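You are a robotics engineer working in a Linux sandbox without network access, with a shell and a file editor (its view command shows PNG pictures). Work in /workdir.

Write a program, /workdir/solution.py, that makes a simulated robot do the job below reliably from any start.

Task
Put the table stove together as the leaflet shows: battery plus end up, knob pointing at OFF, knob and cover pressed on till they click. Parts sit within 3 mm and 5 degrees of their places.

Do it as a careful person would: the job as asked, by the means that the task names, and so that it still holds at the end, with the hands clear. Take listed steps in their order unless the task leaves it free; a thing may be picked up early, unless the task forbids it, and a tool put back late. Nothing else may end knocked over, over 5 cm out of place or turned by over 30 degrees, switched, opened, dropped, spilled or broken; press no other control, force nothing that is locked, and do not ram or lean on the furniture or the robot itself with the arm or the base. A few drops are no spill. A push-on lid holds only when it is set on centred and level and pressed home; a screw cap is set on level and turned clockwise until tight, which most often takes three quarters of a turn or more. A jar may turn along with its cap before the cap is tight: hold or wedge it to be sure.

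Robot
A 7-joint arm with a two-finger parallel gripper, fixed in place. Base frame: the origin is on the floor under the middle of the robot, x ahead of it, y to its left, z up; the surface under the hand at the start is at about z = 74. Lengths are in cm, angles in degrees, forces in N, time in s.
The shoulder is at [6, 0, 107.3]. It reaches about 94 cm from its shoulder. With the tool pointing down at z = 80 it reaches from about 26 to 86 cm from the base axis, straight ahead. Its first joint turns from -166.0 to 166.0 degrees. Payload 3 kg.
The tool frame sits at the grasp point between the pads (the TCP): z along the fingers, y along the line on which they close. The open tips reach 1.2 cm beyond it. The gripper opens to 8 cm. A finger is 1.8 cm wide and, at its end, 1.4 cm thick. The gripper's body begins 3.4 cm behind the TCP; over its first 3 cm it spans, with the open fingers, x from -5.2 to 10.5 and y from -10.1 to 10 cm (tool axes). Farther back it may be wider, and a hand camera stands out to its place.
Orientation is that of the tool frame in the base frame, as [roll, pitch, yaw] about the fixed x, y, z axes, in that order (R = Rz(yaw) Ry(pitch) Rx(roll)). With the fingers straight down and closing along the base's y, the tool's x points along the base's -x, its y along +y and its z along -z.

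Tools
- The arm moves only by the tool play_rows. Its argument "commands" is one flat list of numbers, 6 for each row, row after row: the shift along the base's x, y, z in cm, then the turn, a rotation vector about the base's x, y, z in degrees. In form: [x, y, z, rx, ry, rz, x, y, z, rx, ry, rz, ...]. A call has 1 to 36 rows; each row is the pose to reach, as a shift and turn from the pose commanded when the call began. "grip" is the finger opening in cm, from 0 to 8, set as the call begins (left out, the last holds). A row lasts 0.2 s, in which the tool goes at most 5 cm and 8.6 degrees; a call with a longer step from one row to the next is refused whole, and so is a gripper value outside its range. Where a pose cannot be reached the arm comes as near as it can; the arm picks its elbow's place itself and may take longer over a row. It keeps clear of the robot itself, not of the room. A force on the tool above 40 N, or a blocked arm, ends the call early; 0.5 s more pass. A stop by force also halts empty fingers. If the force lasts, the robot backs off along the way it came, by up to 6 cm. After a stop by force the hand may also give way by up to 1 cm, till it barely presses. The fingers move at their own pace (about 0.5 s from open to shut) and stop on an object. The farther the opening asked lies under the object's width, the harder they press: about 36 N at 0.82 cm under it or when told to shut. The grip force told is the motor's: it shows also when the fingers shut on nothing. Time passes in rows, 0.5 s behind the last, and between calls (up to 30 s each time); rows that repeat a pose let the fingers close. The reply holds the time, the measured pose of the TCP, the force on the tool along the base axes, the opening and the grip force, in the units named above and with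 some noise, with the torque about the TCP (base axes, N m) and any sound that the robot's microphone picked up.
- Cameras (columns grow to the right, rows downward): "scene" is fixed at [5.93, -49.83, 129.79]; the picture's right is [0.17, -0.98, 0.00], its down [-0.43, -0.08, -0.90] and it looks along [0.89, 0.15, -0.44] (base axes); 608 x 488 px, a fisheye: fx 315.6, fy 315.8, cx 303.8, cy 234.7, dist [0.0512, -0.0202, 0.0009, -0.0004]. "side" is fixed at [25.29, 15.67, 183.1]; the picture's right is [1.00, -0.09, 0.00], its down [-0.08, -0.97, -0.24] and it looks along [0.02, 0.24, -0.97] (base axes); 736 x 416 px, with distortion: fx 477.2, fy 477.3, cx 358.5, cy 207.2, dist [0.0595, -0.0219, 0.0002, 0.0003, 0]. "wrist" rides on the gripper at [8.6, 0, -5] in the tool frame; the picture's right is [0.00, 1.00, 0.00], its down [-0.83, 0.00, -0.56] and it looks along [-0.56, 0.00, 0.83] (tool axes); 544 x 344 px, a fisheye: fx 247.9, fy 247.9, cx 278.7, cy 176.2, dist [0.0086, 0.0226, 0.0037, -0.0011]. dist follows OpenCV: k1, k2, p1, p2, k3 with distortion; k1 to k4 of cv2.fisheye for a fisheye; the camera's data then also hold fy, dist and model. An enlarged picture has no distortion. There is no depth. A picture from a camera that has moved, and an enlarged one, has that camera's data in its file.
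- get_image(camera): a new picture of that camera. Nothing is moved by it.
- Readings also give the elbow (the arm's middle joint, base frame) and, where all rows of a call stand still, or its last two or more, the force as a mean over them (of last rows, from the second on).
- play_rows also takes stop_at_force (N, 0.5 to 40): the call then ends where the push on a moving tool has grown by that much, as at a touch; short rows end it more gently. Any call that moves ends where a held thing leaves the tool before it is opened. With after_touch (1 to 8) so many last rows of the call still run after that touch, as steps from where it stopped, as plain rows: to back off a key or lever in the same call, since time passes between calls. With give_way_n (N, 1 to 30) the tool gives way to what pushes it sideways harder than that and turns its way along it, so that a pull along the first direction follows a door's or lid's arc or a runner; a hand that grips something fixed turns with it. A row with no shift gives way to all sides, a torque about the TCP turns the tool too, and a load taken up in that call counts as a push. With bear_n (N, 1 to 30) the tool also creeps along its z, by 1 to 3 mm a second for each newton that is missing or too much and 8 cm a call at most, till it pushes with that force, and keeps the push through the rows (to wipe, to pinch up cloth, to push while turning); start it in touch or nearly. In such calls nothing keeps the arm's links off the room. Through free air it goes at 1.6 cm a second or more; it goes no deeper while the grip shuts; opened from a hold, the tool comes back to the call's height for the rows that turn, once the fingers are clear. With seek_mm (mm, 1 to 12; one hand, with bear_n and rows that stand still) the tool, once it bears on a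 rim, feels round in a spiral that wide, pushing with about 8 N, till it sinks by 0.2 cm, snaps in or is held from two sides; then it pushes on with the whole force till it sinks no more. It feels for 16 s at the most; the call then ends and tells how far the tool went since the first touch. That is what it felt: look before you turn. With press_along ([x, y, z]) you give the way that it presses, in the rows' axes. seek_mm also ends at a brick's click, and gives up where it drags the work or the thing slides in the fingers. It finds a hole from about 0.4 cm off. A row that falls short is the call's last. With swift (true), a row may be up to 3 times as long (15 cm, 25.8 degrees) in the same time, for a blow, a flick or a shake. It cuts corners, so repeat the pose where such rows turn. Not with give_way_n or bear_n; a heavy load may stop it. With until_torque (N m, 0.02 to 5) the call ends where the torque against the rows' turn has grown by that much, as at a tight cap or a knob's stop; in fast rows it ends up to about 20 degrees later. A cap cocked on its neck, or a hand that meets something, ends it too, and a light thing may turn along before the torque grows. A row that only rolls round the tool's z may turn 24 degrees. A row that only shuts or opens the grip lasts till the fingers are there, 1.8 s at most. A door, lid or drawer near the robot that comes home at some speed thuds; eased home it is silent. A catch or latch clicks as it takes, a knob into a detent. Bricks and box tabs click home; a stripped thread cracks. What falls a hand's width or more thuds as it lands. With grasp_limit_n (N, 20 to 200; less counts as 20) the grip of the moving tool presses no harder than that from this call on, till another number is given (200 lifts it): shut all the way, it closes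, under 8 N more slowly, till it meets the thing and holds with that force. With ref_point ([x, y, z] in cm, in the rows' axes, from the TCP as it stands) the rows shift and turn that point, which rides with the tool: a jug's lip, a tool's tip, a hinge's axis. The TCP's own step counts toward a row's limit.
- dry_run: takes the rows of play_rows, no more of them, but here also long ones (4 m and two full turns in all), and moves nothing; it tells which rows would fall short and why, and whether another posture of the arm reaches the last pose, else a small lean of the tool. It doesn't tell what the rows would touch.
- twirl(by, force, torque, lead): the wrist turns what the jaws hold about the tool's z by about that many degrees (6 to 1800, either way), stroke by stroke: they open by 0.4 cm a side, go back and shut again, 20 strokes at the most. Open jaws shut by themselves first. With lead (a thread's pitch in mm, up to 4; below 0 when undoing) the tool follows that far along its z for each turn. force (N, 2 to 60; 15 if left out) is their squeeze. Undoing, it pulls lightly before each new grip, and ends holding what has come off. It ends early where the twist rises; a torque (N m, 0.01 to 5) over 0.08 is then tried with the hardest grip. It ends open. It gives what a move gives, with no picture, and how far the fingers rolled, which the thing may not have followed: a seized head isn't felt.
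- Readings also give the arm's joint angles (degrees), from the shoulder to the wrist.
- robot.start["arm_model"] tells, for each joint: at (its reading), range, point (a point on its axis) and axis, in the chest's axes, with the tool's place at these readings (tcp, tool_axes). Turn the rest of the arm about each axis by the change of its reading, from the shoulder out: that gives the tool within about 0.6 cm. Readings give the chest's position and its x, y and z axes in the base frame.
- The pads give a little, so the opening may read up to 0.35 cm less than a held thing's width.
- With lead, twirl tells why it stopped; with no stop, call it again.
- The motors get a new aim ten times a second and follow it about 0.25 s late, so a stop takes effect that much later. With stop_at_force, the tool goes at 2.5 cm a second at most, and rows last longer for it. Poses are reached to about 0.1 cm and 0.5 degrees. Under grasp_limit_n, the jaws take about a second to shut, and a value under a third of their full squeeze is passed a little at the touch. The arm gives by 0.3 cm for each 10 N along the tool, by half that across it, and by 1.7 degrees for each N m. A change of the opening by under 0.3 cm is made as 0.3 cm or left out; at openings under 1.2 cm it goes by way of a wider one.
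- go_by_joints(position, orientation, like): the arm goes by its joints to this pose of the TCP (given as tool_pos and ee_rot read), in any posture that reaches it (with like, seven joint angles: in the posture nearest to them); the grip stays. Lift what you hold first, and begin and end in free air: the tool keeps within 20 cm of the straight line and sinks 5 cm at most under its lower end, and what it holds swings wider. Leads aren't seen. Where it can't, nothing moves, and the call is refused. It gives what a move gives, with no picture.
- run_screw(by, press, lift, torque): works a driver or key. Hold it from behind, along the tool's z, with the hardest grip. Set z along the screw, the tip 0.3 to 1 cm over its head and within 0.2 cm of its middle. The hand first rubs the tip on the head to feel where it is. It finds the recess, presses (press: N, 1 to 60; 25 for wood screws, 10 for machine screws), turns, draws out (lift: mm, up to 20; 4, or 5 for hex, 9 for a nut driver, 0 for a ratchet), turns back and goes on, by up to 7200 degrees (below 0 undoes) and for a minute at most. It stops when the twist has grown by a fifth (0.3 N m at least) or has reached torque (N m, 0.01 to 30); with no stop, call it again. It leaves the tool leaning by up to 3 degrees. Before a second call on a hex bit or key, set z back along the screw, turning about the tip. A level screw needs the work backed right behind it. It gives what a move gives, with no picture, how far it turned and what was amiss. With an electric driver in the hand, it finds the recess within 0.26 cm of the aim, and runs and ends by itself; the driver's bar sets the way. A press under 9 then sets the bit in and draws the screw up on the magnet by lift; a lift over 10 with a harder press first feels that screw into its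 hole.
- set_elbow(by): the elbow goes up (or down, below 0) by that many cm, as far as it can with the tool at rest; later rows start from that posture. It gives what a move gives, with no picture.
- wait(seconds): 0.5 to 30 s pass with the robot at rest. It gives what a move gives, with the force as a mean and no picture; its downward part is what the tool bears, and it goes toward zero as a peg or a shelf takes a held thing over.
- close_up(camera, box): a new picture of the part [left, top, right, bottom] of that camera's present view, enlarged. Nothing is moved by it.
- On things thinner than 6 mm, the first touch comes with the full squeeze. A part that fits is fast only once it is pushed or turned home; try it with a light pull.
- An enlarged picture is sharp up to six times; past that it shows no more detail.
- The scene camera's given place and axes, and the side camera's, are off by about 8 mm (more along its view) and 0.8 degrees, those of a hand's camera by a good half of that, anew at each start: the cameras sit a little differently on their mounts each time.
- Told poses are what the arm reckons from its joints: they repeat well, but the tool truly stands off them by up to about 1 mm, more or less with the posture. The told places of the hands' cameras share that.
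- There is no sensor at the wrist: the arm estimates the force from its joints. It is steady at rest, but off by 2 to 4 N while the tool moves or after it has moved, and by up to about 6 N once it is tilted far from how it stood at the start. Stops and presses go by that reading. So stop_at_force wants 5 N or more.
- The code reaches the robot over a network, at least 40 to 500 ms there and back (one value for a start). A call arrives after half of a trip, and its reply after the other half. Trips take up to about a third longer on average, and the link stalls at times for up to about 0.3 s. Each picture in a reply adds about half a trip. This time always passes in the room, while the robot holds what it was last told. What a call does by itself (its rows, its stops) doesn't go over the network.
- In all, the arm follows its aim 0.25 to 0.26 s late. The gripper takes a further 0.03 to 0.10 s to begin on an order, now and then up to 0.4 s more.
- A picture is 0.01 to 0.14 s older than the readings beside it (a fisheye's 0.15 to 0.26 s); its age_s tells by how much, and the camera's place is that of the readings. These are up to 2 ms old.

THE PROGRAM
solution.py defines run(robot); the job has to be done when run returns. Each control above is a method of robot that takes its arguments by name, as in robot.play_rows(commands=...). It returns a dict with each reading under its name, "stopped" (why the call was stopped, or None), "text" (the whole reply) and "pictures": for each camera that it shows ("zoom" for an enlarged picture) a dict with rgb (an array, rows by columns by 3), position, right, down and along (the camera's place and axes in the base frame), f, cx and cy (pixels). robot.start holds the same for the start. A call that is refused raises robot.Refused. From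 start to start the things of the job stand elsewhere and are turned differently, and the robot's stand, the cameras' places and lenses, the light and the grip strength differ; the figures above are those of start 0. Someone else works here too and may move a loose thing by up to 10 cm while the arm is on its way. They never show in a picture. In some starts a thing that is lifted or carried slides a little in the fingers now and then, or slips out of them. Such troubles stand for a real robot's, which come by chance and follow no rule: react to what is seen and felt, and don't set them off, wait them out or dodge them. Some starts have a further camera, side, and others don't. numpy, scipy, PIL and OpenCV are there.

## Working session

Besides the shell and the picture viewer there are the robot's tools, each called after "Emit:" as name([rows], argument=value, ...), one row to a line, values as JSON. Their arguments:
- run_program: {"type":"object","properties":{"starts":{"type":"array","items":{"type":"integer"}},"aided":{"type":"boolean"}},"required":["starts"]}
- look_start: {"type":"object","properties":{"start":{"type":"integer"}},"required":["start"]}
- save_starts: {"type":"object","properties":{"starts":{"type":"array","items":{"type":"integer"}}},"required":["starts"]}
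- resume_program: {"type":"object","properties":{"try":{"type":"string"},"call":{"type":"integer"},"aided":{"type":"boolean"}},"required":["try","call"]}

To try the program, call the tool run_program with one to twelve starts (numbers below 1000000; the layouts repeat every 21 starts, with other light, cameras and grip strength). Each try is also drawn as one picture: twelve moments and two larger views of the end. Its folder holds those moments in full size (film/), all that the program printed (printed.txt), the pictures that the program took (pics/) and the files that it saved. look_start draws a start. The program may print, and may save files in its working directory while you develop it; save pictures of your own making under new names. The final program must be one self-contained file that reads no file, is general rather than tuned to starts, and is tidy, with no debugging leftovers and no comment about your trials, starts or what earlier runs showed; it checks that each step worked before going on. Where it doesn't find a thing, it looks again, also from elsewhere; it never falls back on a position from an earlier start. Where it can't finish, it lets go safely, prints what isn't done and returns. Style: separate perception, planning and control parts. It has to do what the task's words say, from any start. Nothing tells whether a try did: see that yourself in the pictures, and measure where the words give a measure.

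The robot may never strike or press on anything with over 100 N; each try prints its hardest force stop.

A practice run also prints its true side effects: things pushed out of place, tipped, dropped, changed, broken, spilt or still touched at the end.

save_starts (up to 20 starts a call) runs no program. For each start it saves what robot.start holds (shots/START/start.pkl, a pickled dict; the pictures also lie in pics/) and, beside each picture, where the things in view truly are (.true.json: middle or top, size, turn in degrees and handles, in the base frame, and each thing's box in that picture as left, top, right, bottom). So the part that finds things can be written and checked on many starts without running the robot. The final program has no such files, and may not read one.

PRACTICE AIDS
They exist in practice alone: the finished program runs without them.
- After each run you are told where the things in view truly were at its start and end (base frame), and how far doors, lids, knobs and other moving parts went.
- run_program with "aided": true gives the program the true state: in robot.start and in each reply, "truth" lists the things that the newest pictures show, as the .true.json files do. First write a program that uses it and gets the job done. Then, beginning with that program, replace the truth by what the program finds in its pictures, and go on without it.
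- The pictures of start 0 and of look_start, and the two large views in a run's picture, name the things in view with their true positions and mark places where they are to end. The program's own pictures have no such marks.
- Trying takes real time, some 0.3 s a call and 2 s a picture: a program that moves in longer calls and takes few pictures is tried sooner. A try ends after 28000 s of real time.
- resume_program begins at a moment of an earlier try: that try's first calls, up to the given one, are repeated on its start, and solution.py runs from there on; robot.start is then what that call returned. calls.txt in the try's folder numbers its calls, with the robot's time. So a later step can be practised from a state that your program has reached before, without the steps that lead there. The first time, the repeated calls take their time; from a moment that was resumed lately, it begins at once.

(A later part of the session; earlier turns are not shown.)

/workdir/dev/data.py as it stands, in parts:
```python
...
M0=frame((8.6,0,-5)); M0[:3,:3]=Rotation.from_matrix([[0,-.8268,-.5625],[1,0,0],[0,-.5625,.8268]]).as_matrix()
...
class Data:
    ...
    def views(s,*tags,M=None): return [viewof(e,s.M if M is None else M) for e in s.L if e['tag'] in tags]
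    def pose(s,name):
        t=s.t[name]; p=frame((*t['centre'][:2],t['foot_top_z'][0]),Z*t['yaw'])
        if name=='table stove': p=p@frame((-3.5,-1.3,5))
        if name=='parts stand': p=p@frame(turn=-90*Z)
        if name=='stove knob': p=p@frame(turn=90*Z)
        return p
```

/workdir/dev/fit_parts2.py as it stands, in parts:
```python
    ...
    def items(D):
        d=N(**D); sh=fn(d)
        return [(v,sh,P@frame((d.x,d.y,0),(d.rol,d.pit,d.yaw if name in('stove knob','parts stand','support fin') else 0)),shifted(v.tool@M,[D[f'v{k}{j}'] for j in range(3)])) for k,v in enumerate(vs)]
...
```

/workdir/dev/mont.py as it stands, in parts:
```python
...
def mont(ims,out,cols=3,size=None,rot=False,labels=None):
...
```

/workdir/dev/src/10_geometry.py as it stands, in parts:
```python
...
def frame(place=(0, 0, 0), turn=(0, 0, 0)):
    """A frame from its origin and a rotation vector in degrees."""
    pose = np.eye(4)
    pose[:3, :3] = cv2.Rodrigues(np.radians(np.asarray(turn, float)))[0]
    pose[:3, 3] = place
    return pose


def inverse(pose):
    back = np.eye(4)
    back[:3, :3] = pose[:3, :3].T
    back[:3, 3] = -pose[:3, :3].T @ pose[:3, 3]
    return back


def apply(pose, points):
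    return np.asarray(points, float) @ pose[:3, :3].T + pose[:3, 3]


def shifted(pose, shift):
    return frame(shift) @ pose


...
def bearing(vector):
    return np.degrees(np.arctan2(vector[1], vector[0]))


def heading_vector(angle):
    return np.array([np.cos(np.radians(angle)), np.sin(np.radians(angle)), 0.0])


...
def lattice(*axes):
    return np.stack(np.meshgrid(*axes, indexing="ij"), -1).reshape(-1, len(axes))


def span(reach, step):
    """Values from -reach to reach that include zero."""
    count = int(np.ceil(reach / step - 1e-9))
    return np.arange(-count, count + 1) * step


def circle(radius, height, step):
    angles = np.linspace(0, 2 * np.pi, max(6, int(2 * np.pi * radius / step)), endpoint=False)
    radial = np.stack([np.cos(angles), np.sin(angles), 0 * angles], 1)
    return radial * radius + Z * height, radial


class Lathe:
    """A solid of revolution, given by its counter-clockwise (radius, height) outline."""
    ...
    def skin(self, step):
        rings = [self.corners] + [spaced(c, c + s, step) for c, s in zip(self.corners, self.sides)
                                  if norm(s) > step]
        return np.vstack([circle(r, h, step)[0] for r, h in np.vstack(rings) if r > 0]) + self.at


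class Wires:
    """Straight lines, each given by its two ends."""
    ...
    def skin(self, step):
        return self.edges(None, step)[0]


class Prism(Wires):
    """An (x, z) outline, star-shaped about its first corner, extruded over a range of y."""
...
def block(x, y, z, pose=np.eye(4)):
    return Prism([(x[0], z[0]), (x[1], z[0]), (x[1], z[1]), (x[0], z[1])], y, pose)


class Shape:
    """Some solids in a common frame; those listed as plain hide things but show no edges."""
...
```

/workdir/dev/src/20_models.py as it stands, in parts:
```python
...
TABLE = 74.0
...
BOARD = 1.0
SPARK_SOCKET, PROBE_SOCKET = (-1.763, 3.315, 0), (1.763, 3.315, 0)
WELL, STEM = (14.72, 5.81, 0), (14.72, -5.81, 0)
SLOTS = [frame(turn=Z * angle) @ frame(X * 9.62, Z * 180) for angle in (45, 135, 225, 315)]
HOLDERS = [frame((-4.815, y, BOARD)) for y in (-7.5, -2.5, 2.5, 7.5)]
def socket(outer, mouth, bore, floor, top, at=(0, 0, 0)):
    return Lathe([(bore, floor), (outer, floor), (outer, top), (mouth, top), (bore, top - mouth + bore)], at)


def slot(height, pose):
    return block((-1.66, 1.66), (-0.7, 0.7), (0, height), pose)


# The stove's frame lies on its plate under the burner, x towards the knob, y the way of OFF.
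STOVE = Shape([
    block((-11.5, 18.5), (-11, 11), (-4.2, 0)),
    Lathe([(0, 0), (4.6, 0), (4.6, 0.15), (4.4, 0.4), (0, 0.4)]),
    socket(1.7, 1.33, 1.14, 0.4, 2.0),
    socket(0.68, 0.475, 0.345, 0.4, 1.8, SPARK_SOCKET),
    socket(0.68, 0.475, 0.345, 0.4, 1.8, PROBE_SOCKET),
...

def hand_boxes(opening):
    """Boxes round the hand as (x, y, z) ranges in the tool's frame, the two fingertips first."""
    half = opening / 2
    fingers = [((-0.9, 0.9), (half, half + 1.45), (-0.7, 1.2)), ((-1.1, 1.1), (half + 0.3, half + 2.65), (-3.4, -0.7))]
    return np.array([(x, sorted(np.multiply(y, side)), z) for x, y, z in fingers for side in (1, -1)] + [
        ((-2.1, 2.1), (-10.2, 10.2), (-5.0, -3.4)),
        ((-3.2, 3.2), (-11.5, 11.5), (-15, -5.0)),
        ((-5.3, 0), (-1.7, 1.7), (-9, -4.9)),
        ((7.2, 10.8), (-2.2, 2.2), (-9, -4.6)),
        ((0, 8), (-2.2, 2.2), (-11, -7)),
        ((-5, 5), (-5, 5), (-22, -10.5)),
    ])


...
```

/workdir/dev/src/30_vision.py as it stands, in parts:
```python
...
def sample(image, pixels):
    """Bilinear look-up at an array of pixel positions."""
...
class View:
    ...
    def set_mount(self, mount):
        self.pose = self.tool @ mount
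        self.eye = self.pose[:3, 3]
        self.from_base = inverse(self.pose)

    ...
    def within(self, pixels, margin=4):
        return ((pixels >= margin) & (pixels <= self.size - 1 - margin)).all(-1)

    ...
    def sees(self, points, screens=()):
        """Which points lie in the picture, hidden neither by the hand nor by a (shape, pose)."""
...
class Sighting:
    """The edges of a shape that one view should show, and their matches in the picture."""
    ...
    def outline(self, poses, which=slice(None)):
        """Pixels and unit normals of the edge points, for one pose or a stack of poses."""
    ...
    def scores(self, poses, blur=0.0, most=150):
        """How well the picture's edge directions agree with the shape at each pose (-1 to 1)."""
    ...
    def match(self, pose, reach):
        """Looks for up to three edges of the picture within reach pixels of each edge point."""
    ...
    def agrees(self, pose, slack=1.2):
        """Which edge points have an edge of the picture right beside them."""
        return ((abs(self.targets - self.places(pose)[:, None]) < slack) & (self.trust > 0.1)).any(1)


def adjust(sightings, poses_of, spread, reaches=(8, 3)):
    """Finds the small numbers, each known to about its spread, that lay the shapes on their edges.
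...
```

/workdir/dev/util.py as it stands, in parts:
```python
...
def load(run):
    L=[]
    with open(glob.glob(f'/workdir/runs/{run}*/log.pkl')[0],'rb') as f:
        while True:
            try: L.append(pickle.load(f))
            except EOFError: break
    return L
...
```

View /workdir/tmp/a.png

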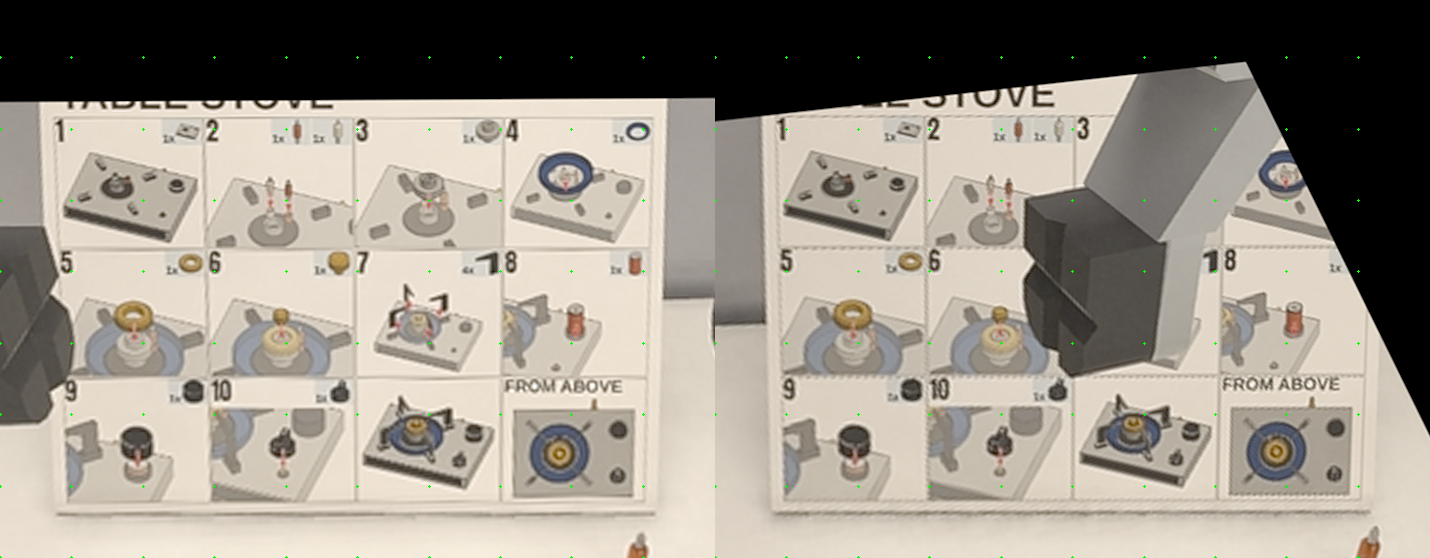

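```bash
cd /workdir && cat >> dev/data.py <<'E'
def overlay(s,pose,scale=1,gamma=.65,im=None):
    if im is None:
        im=(255*(s.view.bytes[...,::-1]/255)**gamma).astype(np.uint8); im=cv2.resize(im,None,fx=scale,fy=scale,interpolation=cv2.INTER_CUBIC)
    if not len(s.points): return im
    s.match(pose,3); ok=s.agrees(pose)
    for u,o in zip(s.outline(pose)[0],ok): cv2.circle(im,tuple(np.round(((u+.5)*scale-.5)*8).astype(int).tolist()),6,(0,255,0) if o else (0,0,255),-1,cv2.LINE_AA,3)
    return im
E
cat > dev/t_cal.py <<'E'
from data import *
def pads(o,z0=-.55,z1=.97,a=.88):
    h=o/2; L=[((a,h-.05,z0),(a,h+.88,z0)),((a,h,z1),(a,h+.9,z1)),((a,h+.9,z0),(a,h+.93,z1)),((-a,h+.05,z0),(-a,h+.78,z0)),((a,h+.8,z0),(-a,h+.8,z0))]
    return Shape([Wires(np.array(L)*(1,s,1)) for s in(1,-1)])
hs=hand_shape
def calibrate(views,F,pose,M,reaches,off,sl):
    global hand_shape
    import data
    for v in views+F: v.set_mount(M)
    S=[Sighting(v,STOVE,pose) for v in views]
    data.hand_shape=lambda o:Shape([]); S+=[Sighting(v,pads(v.opening),v.tool@frame(off),spacing=2) for v in F]; data.hand_shape=hs
    def mount_of(n): return M@frame(n[:3],n[3:6])
    def stove_of(n): return pose@frame(n[6:9],Z*n[9])
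    def poses_of(n):
        return [v.pose@inverse(v.tool@frame(e[:3],e[3:])@mount_of(n))@stove_of(n) for v,e in zip(views,n[13:].reshape(-1,6))]+[v.pose@inverse(mount_of(n))@frame(off+n[10:13]) for v in F]
    n=adjust(S,poses_of,[.8]*3+[.8]*3+[.5,.5,.1,1]+[sl]*3+([.03]*3+[.04]*3)*len(views),reaches)
    ag=[s.agrees(p).mean() for s,p in zip(S,poses_of(n))]
    return mount_of(n),stove_of(n),np.array(ag),off+n[10:13],n[13:].reshape(-1,6)
O=[]
for i in range(21):
    t=time.time(); D=Data(i); V=D.views('cal','table stove',M=M0); F=D.views('fingers'); P=D.pose('table stove'); o=np.zeros(3)
    M,Q,ag,o,e=calibrate(V,[],P,M0,(14,8,5),o,.3); M,Q,ag,o,e=calibrate(V,[],Q,M,(4,2),o,.3); M,Q,ag,o,e=calibrate(V,F,Q,M,(14,8,4,2),o,.5)
    o1=o; Q1=Q; M=shifted(M,-o); M,Q,ag,o,e=calibrate(V,F,Q,M,(6,4,2),0*o,.01)
    np.save(f'/workdir/tmp/mount{i}.npy',M); O.append([*o1,*(Q1-P)[:3,3],*(Q-P)[:3,3],*e.std(0)])
    print(i,o1.round(2),(Q1-P)[:3,3].round(2),(Q-P)[:3,3].round(2),ag[-4:].round(2))
print(np.mean(O,0),np.std(O,0))
E
cd dev; python t_cal.py
```

```text
0 [ 0.12 -0.03 -0.13] [-0.04 -0.03  0.03] [-0.04 -0.   -0.08] [0.81 0.95 0.87 0.86]
1 [0.12 0.02 0.01] [ 0.08 -0.02 -0.06] [ 0.08 -0.   -0.05] [0.75 0.91 0.93 0.73]
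2 [ 0.12  0.02 -0.07] [-0.04  0.02 -0.05] [-0.04  0.04 -0.11] [0.85 0.96 0.94 0.78]
3 [ 0.13  0.04 -0.02] [ 0.05 -0.02 -0.04] [ 0.05 -0.   -0.05] [0.86 0.96 0.92 0.83]
4 [ 0.12 -0.06 -0.14] [-0.11 -0.06  0.02] [-0.11 -0.04 -0.11] [0.75 0.88 0.93 0.72]
5 [ 0.11 -0.02  0.01] [0.01 0.04 0.02] [0.02 0.06 0.03] [0.8  0.94 0.96 0.88]
6 [ 0.13  0.02 -0.02] [-0.04  0.02 -0.05] [-0.04  0.04 -0.06] [0.78 0.89 0.93 0.8 ]
7 [ 0.11 -0.01 -0.24] [-0.08 -0.01  0.09] [-0.08 -0.01 -0.12] [0.84 0.93 0.89 0.78]
8 [ 0.1   0.   -0.02] [ 0.04 -0.01 -0.03] [ 0.05  0.   -0.04] [0.83 0.96 0.97 0.84]
9 [ 0.13  0.01 -0.01] [ 0.02  0.12 -0.03] [ 0.02  0.13 -0.01] [0.83 0.78 0.8  0.65]
10 [ 0.12  0.01 -0.13] [0.04 0.05 0.04] [ 0.04  0.07 -0.07] [0.79 0.93 0.89 0.75]
11 [ 0.14 -0.   -0.1 ] [-0.09 -0.01  0.02] [-0.08  0.   -0.05] [0.79 0.92 0.96 0.66]
12 [ 0.1  -0.   -0.09] [0.08 0.04 0.03] [ 0.09  0.04 -0.03] [0.74 0.94 0.9  0.56]
13 [ 0.1   0.03 -0.04] [ 0.01  0.04 -0.1 ] [ 0.01  0.05 -0.16] [0.85 0.91 0.94 0.76]
14 [ 0.1  -0.01 -0.06] [ 0.09 -0.07  0.05] [ 0.09 -0.05 -0.01] [0.81 0.93 0.94 0.82]
15 [ 0.12  0.03 -0.02] [-0.05  0.08 -0.03] [-0.04  0.09 -0.03] [0.81 0.94 0.93 0.76]
16 [ 0.11  0.02 -0.08] [-0.02  0.05  0.07] [-0.02  0.06  0.01] [0.81 0.88 0.95 0.77]
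17 [ 0.14  0.   -0.04] [-0.01  0.03 -0.06] [-0.01  0.04 -0.1 ] [0.75 0.91 0.9  0.73]
18 [ 0.08  0.03 -0.18] [-0.04  0.02  0.08] [-0.04  0.03 -0.07] [0.82 0.93 0.96 0.84]
19 [ 0.12  0.   -0.08] [0.05 0.06 0.03] [ 0.06  0.07 -0.03] [0.81 0.94 0.94 0.75]
20 [ 0.12 -0.02 -0.12] [-0.04 -0.05  0.02] [-0.04 -0.04 -0.08] [0.85 0.93 0.91 0.78]
[ 0.116  0.004 -0.075 -0.004  0.014  0.003 -0.002  0.028 -0.058  0.022  0.016  0.017  0.015  0.014  0.016] [0.015 0.024 0.064 0.055 0.046 0.051 0.056 0.045 0.045 0.006 0.008 0.007 0.006 0.003 0.006]
```

```bash
cd /workdir && cat > dev/t_tab.py <<'E'
from data import *
def find_table(views, centre):
    step=.5
    ground=lattice(span(125,step),span(125,step),[0])+(*centre[:2],TABLE); side=len(span(125,step))
    rise,count=np.zeros((len(ground),2)),np.full(len(ground),.5)
    for view in views:
        pixels=view.pixels(ground); seen=view.within(pixels,8)
        light=np.log(sample(view.rgb,pixels).mean(1)+5).reshape(side,side)
        slope=np.stack(np.gradient(light),-1).reshape(-1,2)
        rise+=slope/(norm(slope,axis=1,keepdims=True)+.03)*seen[:,None]; count+=seen
    used=count>1; ground,rise=ground[used,:2]-centre[:2],(rise/count[:,None])[used]
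    def sides(angle,least,most):
        way=heading_vector(angle)[:2]
        profile=np.bincount((ground@way/step+400.5).astype(int),rise@way,800); profile=np.convolve(profile,[.25,.5,.25],'same')
        at=(np.arange(800)-400)*step; width=at-at[:,None]
        gain=(profile[:,None]-profile)*(width>least)*(width<most)
        near,far=np.unravel_index(gain.argmax(),gain.shape)
        return gain.max(),at[near],at[far],profile[near],profile[far]
    mid=bearing(sum(v.pose[:3,2] for v in views))
    angle=max(mid+span(45,1),key=lambda a:sides(a,50,90)[0])
    angle=max(angle+span(1,.25),key=lambda a:sides(a,50,90)[0])
    return angle,sides(angle,50,90),sides(angle+90,90,180)
C={}
for i in range(21):
    t=time.time(); D=Data(i); a,d,w=find_table(D.views('wide'),np.array([6.,0,0])); print(i,round(a,1),np.round(d,1),np.round(w,1),round(time.time()-t,1))
    Tp=frame((6,0,74),Z*a); G=apply(Tp,lattice(np.arange(d[1]+1,d[2]),np.arange(w[1]+1,w[2]),[0]))
    pickle.dump((Tp,d[1:3],w[1:3]),open(f'/workdir/tmp/table{i}.pkl','wb'))
E
cd dev; python t_tab.py
cat > t_leaf.py <<'E'
from data import *
import fitlib
def leaf(d):
    Q=frame((0,d['y0'],d['z0']),X*d['a']); xs=np.linspace(-d['w'],d['w'],5); ys=d['b']+np.arange(4)*d['h']
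    L=[((x,ys[0],0),(x,ys[-1],0)) for x in xs]+[((xs[0],y,0),(xs[-1],y,0)) for y in ys]+[((x,0,0),(x,30,0)) for x in(-21,21)]+[((-21,0,0),(21,0,0))]
    return Shape([Wires(apply(Q,L))])
D=Data(0); V=D.views('wide')[1:5]+D.views('far')[1:4]; P=D.pose('leaflet')
d=dict(y0=-9.65,z0=.5,a=60,w=20.3,b=.8,h=8.6); 
def sc(d):
    sh=leaf(d); o=[]
    for v in V:
        s=Sighting(v,sh,P); o.append(s.scores(P[None],1.5,1000)[0]*len(s.points))
    return sum(o)
from scipy.optimize import minimize
r=minimize(lambda x:-sc(dict(zip(d,x))),list(d.values()),method='Powell',bounds=[(-10.5,-8.5),(0,2),(52,68),(19.5,20.8),(.3,1.5),(8,9.5)],options=dict(maxfev=700))
d=dict(zip(d,r.x)); print({k:round(float(v),2) for k,v in d.items()},r.fun)
mont([overlay(Sighting(v,leaf(d),P),P) for v in (V[0],V[5],V[4])],'/workdir/tmp/a.png',3,rot=True)
E
python t_leaf.py
```

```text
0 44.9 [234.6  30.   99.5 173.9 -60.7] [173.5 -55.5  74.   78.3 -95.1] 0.5
1 45.2 [242.2  44.5 115.  163.8 -78.4] [128.3 -61.   68.5  55.3 -73.1] 0.5
2 44.8 [240.7  30.   99.  172.8 -67.9] [165.4 -60.   69.   76.  -89.4] 0.4
3 44.9 [250.6  30.  100.  183.2 -67.4] [160.2 -60.5  69.   76.4 -83.8] 0.5
4 44.9 [277.1  30.  100.  204.9 -72.2] [156.6 -60.5  69.   69.9 -86.7] 0.4
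5 44.7 [233.5  40.  110.5 169.4 -64.1] [138.9 -60.5  69.5  60.4 -78.6] 0.5
6 45.4 [264.4  35.  105.  180.7 -83.6] [ 170.8  -60.5   68.5   66.3 -104.5] 0.5
7 -0.2 [252.   23.5  93.  179.5 -72.5] [144.5 -64.5  64.5  57.5 -87. ] 0.5
8 -0.1 [231.2  23.5  93.  158.  -73.3] [172.3 -54.5  75.   72.9 -99.4] 0.5
9 45.2 [229.1  30.  100.  159.4 -69.7] [167.2 -51.   79.   73.1 -94.1] 0.4
10 44.7 [233.1  30.  100.  167.4 -65.7] [149.3 -60.   69.   64.4 -84.8] 0.4
11 44.7 [244.6  35.  105.  179.6 -65. ] [167.7 -55.   74.5  77.3 -90.4] 0.5
12 -0.2 [247.8  28.   98.5 169.2 -78.7] [153.5 -50.   80.   71.1 -82.4] 0.5
13 44.8 [269.9  40.  109.5 196.5 -73.4] [139.2 -55.   74.   49.4 -89.8] 0.5
14 45.2 [225.9  35.  105.  144.5 -81.4] [144.9 -61.   69.   64.  -80.9] 0.5
15 44.7 [239.9  30.  100.  176.2 -63.8] [164.  -60.   69.5  76.9 -87.1] 0.4
16 44.8 [183.6  35.  105.  123.1 -60.6] [142.1 -65.5  64.   55.5 -86.6] 0.4
17 45.5 [186.8  30.   99.5 116.  -70.8] [180.5 -61.   68.5  83.9 -96.6] 0.4
18 45.1 [197.1  30.   99.5 125.7 -71.4] [162.5 -50.5  78.5  69.4 -93.1] 0.4
19 45.3 [239.2  40.  110.  162.5 -76.8] [150.  -61.   68.5  71.2 -78.8] 0.4
20 45.0 [210.3  25.   94.5 147.2 -63.1] [159.2 -50.5  79.   73.1 -86.1] 0.5
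{'y0': -9.95, 'z0': 0.36, 'a': 58.68, 'w': 20.1, 'b': 0.89, 'h': 8.78} -1287.6332438007885
```

View /workdir/tmp/a.png

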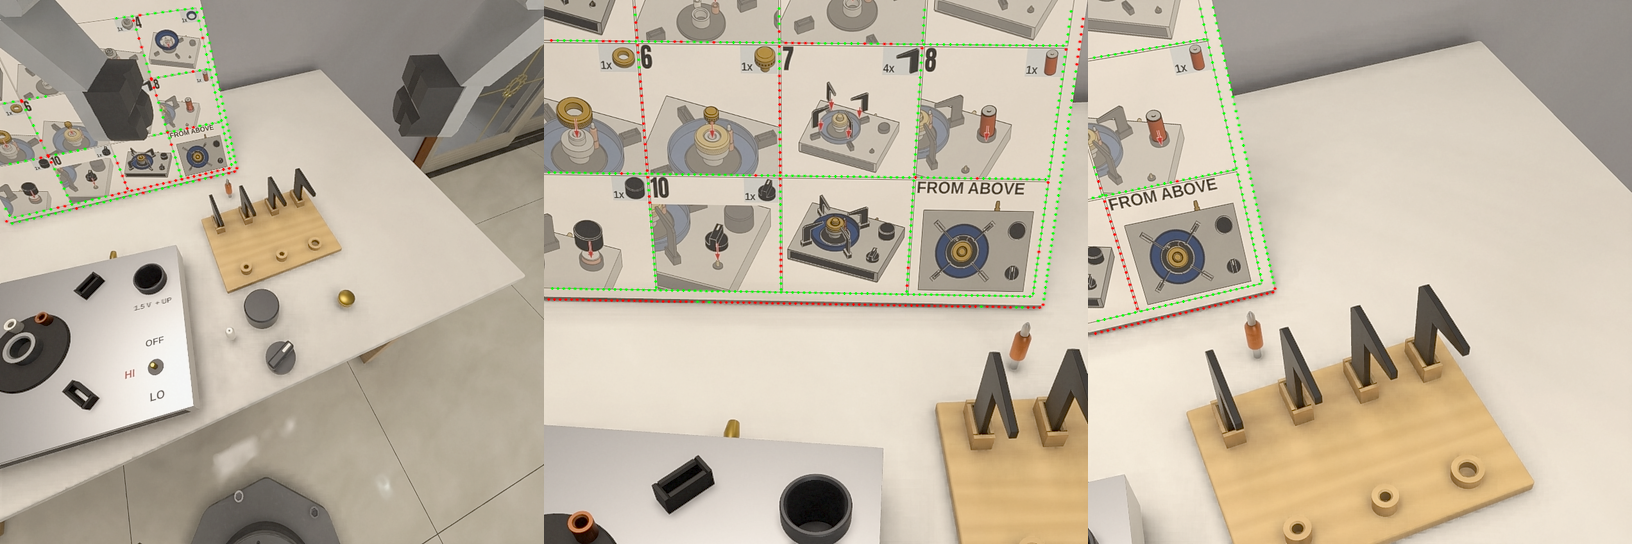

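```bash
cd /workdir && python - <<'E'
p='dev/src/20_models.py'; s=open(p).read()
a=s.index("# The stove's frame"); b=s.index('def hand_boxes')
new='''def turned(*outline):
    return Shape([Lathe(outline)])


def leaflet_shape():
    sheet = frame((0, -9.7, 0.4), X * 59)
    columns, rows = np.linspace(-20.1, 20.1, 5), np.linspace(0.8, 27.1, 4)
    lines = [((x, rows[0], 0), (x, rows[-1], 0)) for x in (-21, *columns, 21)]
    lines += [((-20.1, y, 0), (20.1, y, 0)) for y in (0, *rows)]
    easel = Prism([(-9.65, 0), (9.65, 0), (6.1, 26.5), (-9.65, 0.4)], (-21, 21), frame(turn=Z * 90))
    return Shape([Wires(apply(sheet, lines))], [easel])


@dataclass(frozen=True, eq=False)
class Kind:
    name: str
    colour: str
    shape: Shape


# The stove's frame lies on its plate under the burner, x towards the knob, y the way of OFF.
BURNER_BASE = Kind("burner base", "black", Shape([
    Lathe([(0, 0), (4.6, 0), (4.6, 0.15), (4.4, 0.4), (0, 0.4)]),
    socket(1.7, 1.33, 1.14, 0.4, 2.0),
]))
STOVE = Kind("stove", "grey", Shape([
    block((-11.5, 18.5), (-11, 11), (-4.2, 0)),
    *BURNER_BASE.shape.solids,
    socket(0.68, 0.475, 0.345, 0.4, 1.8, SPARK_SOCKET),
    socket(0.68, 0.475, 0.345, 0.4, 1.8, PROBE_SOCKET),
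    Lathe([(1.72, 0), (2.1, 0), (2.1, 1.28), (2.026, 1.405), (1.856, 1.405), (1.72, 1.21)], WELL),
    Lathe([(0, 0), (0.9, 0), (0.9, 0.19), (0.3, 0.19), (0.3, 1.14), (0.2, 1.295), (0, 1.295)], STEM),
    *(slot(1.58, pose) for pose in SLOTS),
], [block((7.1, 8.5), (11, 13.6), (-3, -1))]))
STAND = Kind("parts stand", "wood", Shape([
    block((-7.5, 7.5), (-10, 10), (0, BOARD)),
    socket(0.876, 0.5, 0.36, BOARD, 2.26, (5.23, -6, 0)),
    socket(0.876, 0.5, 0.36, BOARD, 2.26, (5.23, 0, 0)),
    socket(1.1, 0.74, 0.6, BOARD, 1.85, (5.23, 6, 0)),
    *(slot(1.4, pose) for pose in HOLDERS),
]))
LEAFLET = Kind("leaflet", "white", leaflet_shape())

IGNITER = Kind("igniter", "white", turned(
    (0, 0), (0.2, 0), (0.3, 0.105), (0.3, 1.42), (0.59, 1.42), (0.59, 3.42), (0.4, 3.7), (0.12, 3.7),
    (0.12, 4.5), (0, 4.5)))
PROBE = Kind("flame probe", "copper", turned(
    (0, 0), (0.2, 0), (0.3, 0.105), (0.3, 1.42), (0.6, 1.42), (0.6, 3.37), (0.4, 3.7), (0.3, 3.7),
    (0.3, 4.38), (0.1, 4.8), (0, 4.8)))
HEAD = Kind("burner head", "grey", turned(
    (0, 0), (0.94, 0), (1.075, 0.125), (1.075, 1.6), (1.8, 1.6), (2.7, 2.095), (2.7, 3.4), (1.4, 3.4),
    (1.4, 4.45), (1.25, 4.6), (0.72, 4.6), (0.596, 4.477), (0.596, 3.4), (0, 3.4)))
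PAN = Kind("drip pan", "blue", turned(
    (4.73, 0), (7.0, 0), (7.445, 0.6), (7.445, 2), (7.14, 2), (7.14, 0.6), (7.04, 0.3), (4.69, 0.3)))
RING = Kind("flame ring", "brass", turned((1.46, 0.15), (1.6, 0), (2.9, 0), (2.9, 1.0), (2.6, 1.3), (1.46, 1.3)))
CAP = Kind("centre cap", "brass", turned(
    (0, 0), (0.45, 0), (0.525, 0.08), (0.525, 1.19), (1.2, 1.19), (1.2, 2.07), (0.6, 2.3), (0, 2.35)))
FIN = Kind("support fin", "black", Shape([Prism(
    [(1.2, 5.7), (5.36, 6.67), (5.36, 7.4), (-0.665, 7.4), (-1.2, 6.83), (-1.2, 0), (1.2, 0)], (-0.245, 0.245))]))
BATTERY = Kind("battery", "red", turned(
    (0, 0), (1.55, 0), (1.65, 0.1), (1.65, 5.9), (1.55, 6.0), (0.45, 6.0), (0.45, 6.15), (0, 6.15)))
COVER = Kind("battery cover", "black", turned((0, 0), (2.5, 0), (2.5, 2.7), (2.3, 2.9), (0, 2.9)))
KNOB = Kind("knob", "black", Shape([
    Lathe([(0, 0), (2, 0), (2, 1.2), (0, 1.2)]),
    block((-1.88, 1.88), (-0.47, 0.47), (1.2, 2.78)),
    block((0.4, 1.71), (-0.167, 0.167), (2.78, 2.84)),
]))


'''
open(p,'w').write(s[:a]+new+s[b:])
E
cat >> dev/data.py <<'E'
KINDS={'igniter':IGNITER,'flame probe':PROBE,'burner head':HEAD,'drip pan':PAN,'flame ring':RING,'centre cap':CAP,'battery':BATTERY,'battery cover':COVER,'stove knob':KNOB,'parts stand':STAND,'table stove':STOVE,'leaflet':LEAFLET}
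E
cat > dev/t_col.py <<'E'
from data import *
R={}; ims={}
for i in range(21):
    D=Data(i); Tp,d,w=pickle.load(open(f'/workdir/tmp/table{i}.pkl','rb')); G=apply(Tp,lattice(np.arange(d[0]+1,d[1],2),np.arange(w[0]+1,w[1],2),[0]))
    SC=[(KINDS[n].shape,D.pose(n)) for n in('table stove','parts stand','leaflet')]
    for v in D.views('near','far'):
        g=G[v.sees(G,SC)]
        if len(g)<10: continue
        W=np.median(sample(v.rgb,v.pixels(g)),0)
        for n,k in KINDS.items():
            if n=='leaflet': continue
            P=D.pose(n); k=BURNER_BASE if k is STOVE else k
            S=apply(P,k.shape.skin(.3 if n not in('drip pan','parts stand') else 1))
            if not v.within(v.pixels(S)).mean()>.95: continue
            sc=[s for s in SC if s[0] is not KINDS[n].shape]
            s=Sighting(v,k.shape,P,sc,3)
            if len(s.points)<20: continue
            P=P@frame([*adjust([s],lambda n:[P@frame([*n,0])],[.2,.2],(3,2)),0])
            S=apply(P,k.shape.skin(.3 if n not in('drip pan','parts stand') else 1)); S=S[v.sees(S,[(k.shape,P)]+sc)]
            c=sample(v.rgb,v.pixels(S))/W; hsv=cv2.cvtColor(c[None].astype(np.float32),cv2.COLOR_RGB2HSV)[0]; hsv[:,0]=(hsv[:,0]+60)%360-60
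            if k.colour not in('black','grey','white'): hsv=hsv[hsv[:,1]>=np.percentile(hsv[:,1],50)]
            R.setdefault(n,[]).append([*np.median(hsv,0),s.scores(P[None])[0]])
    for n in('igniter','battery'):
        for v in D.views(n)[:1]:
            u=v.pixels(D.t[n]['centre']).astype(int); ims.setdefault(n,[]).append(v.bytes[u[1]-110:u[1]+110,u[0]-70:u[0]+70,::-1])
for n,r in R.items(): print(n,len(r),*[np.percentile(np.array(r)[:,j],[0,10,50,90,100]).round(2 if j else 0) for j in range(4)])
mont(ims['igniter']+ims['battery'],'/workdir/tmp/a.png',14,(105,165),rot=True)
E
cd dev; python t_col.py
```

```text
centre cap 44 [38. 41. 42. 42. 43.] [0.38 0.69 0.73 0.75 0.77] [0.56 0.57 0.64 0.7  0.71] [0.38 0.83 0.88 0.94 0.95]
battery cover 46 [ 47.  88. 220. 225. 228.] [0.02 0.02 0.03 0.05 0.05] [0.25 0.26 0.29 0.37 0.43] [0.79 0.83 0.9  0.95 0.96]
stove knob 55 [107. 214. 223. 232. 239.] [0.02 0.03 0.04 0.05 0.06] [0.28 0.29 0.33 0.38 0.46] [0.62 0.66 0.75 0.82 0.85]
igniter 54 [29. 35. 44. 53. 80.] [0.01 0.02 0.03 0.05 0.24] [0.81 0.84 0.89 0.94 1.02] [0.2  0.33 0.45 0.58 0.67]
flame probe 46 [18. 19. 20. 21. 22.] [0.25 0.49 0.58 0.67 0.76] [0.45 0.67 0.72 0.75 0.8 ] [0.3  0.51 0.62 0.69 0.82]
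table stove 39 [ 19.  26.  96. 223. 224.] [0.03 0.04 0.05 0.06 0.08] [0.15 0.16 0.19 0.21 0.24] [0.81 0.84 0.87 0.9  0.94]
burner head 43 [206. 209. 214. 220. 232.] [0.03 0.03 0.04 0.05 0.05] [0.49 0.52 0.71 0.78 0.83] [0.71 0.73 0.78 0.83 0.84]
drip pan 24 [223. 223. 223. 223. 224.] [0.61 0.64 0.65 0.66 0.67] [0.48 0.5  0.52 0.55 0.56] [0.68 0.8  0.88 0.92 0.94]
flame ring 43 [41. 41. 42. 42. 43.] [0.72 0.73 0.75 0.78 0.79] [0.46 0.5  0.61 0.75 0.96] [0.78 0.85 0.89 0.92 0.96]
battery 36 [ 7.  8.  9.  9. 10.] [0.22 0.3  0.44 0.54 0.59] [0.66 0.72 0.82 0.9  0.99] [0.43 0.7  0.79 0.84 0.86]
parts stand 14 [34. 34. 35. 35. 36.] [0.47 0.48 0.5  0.51 0.51] [0.73 0.75 0.79 0.8  0.81] [0.59 0.66 0.72 0.75 0.75]
```

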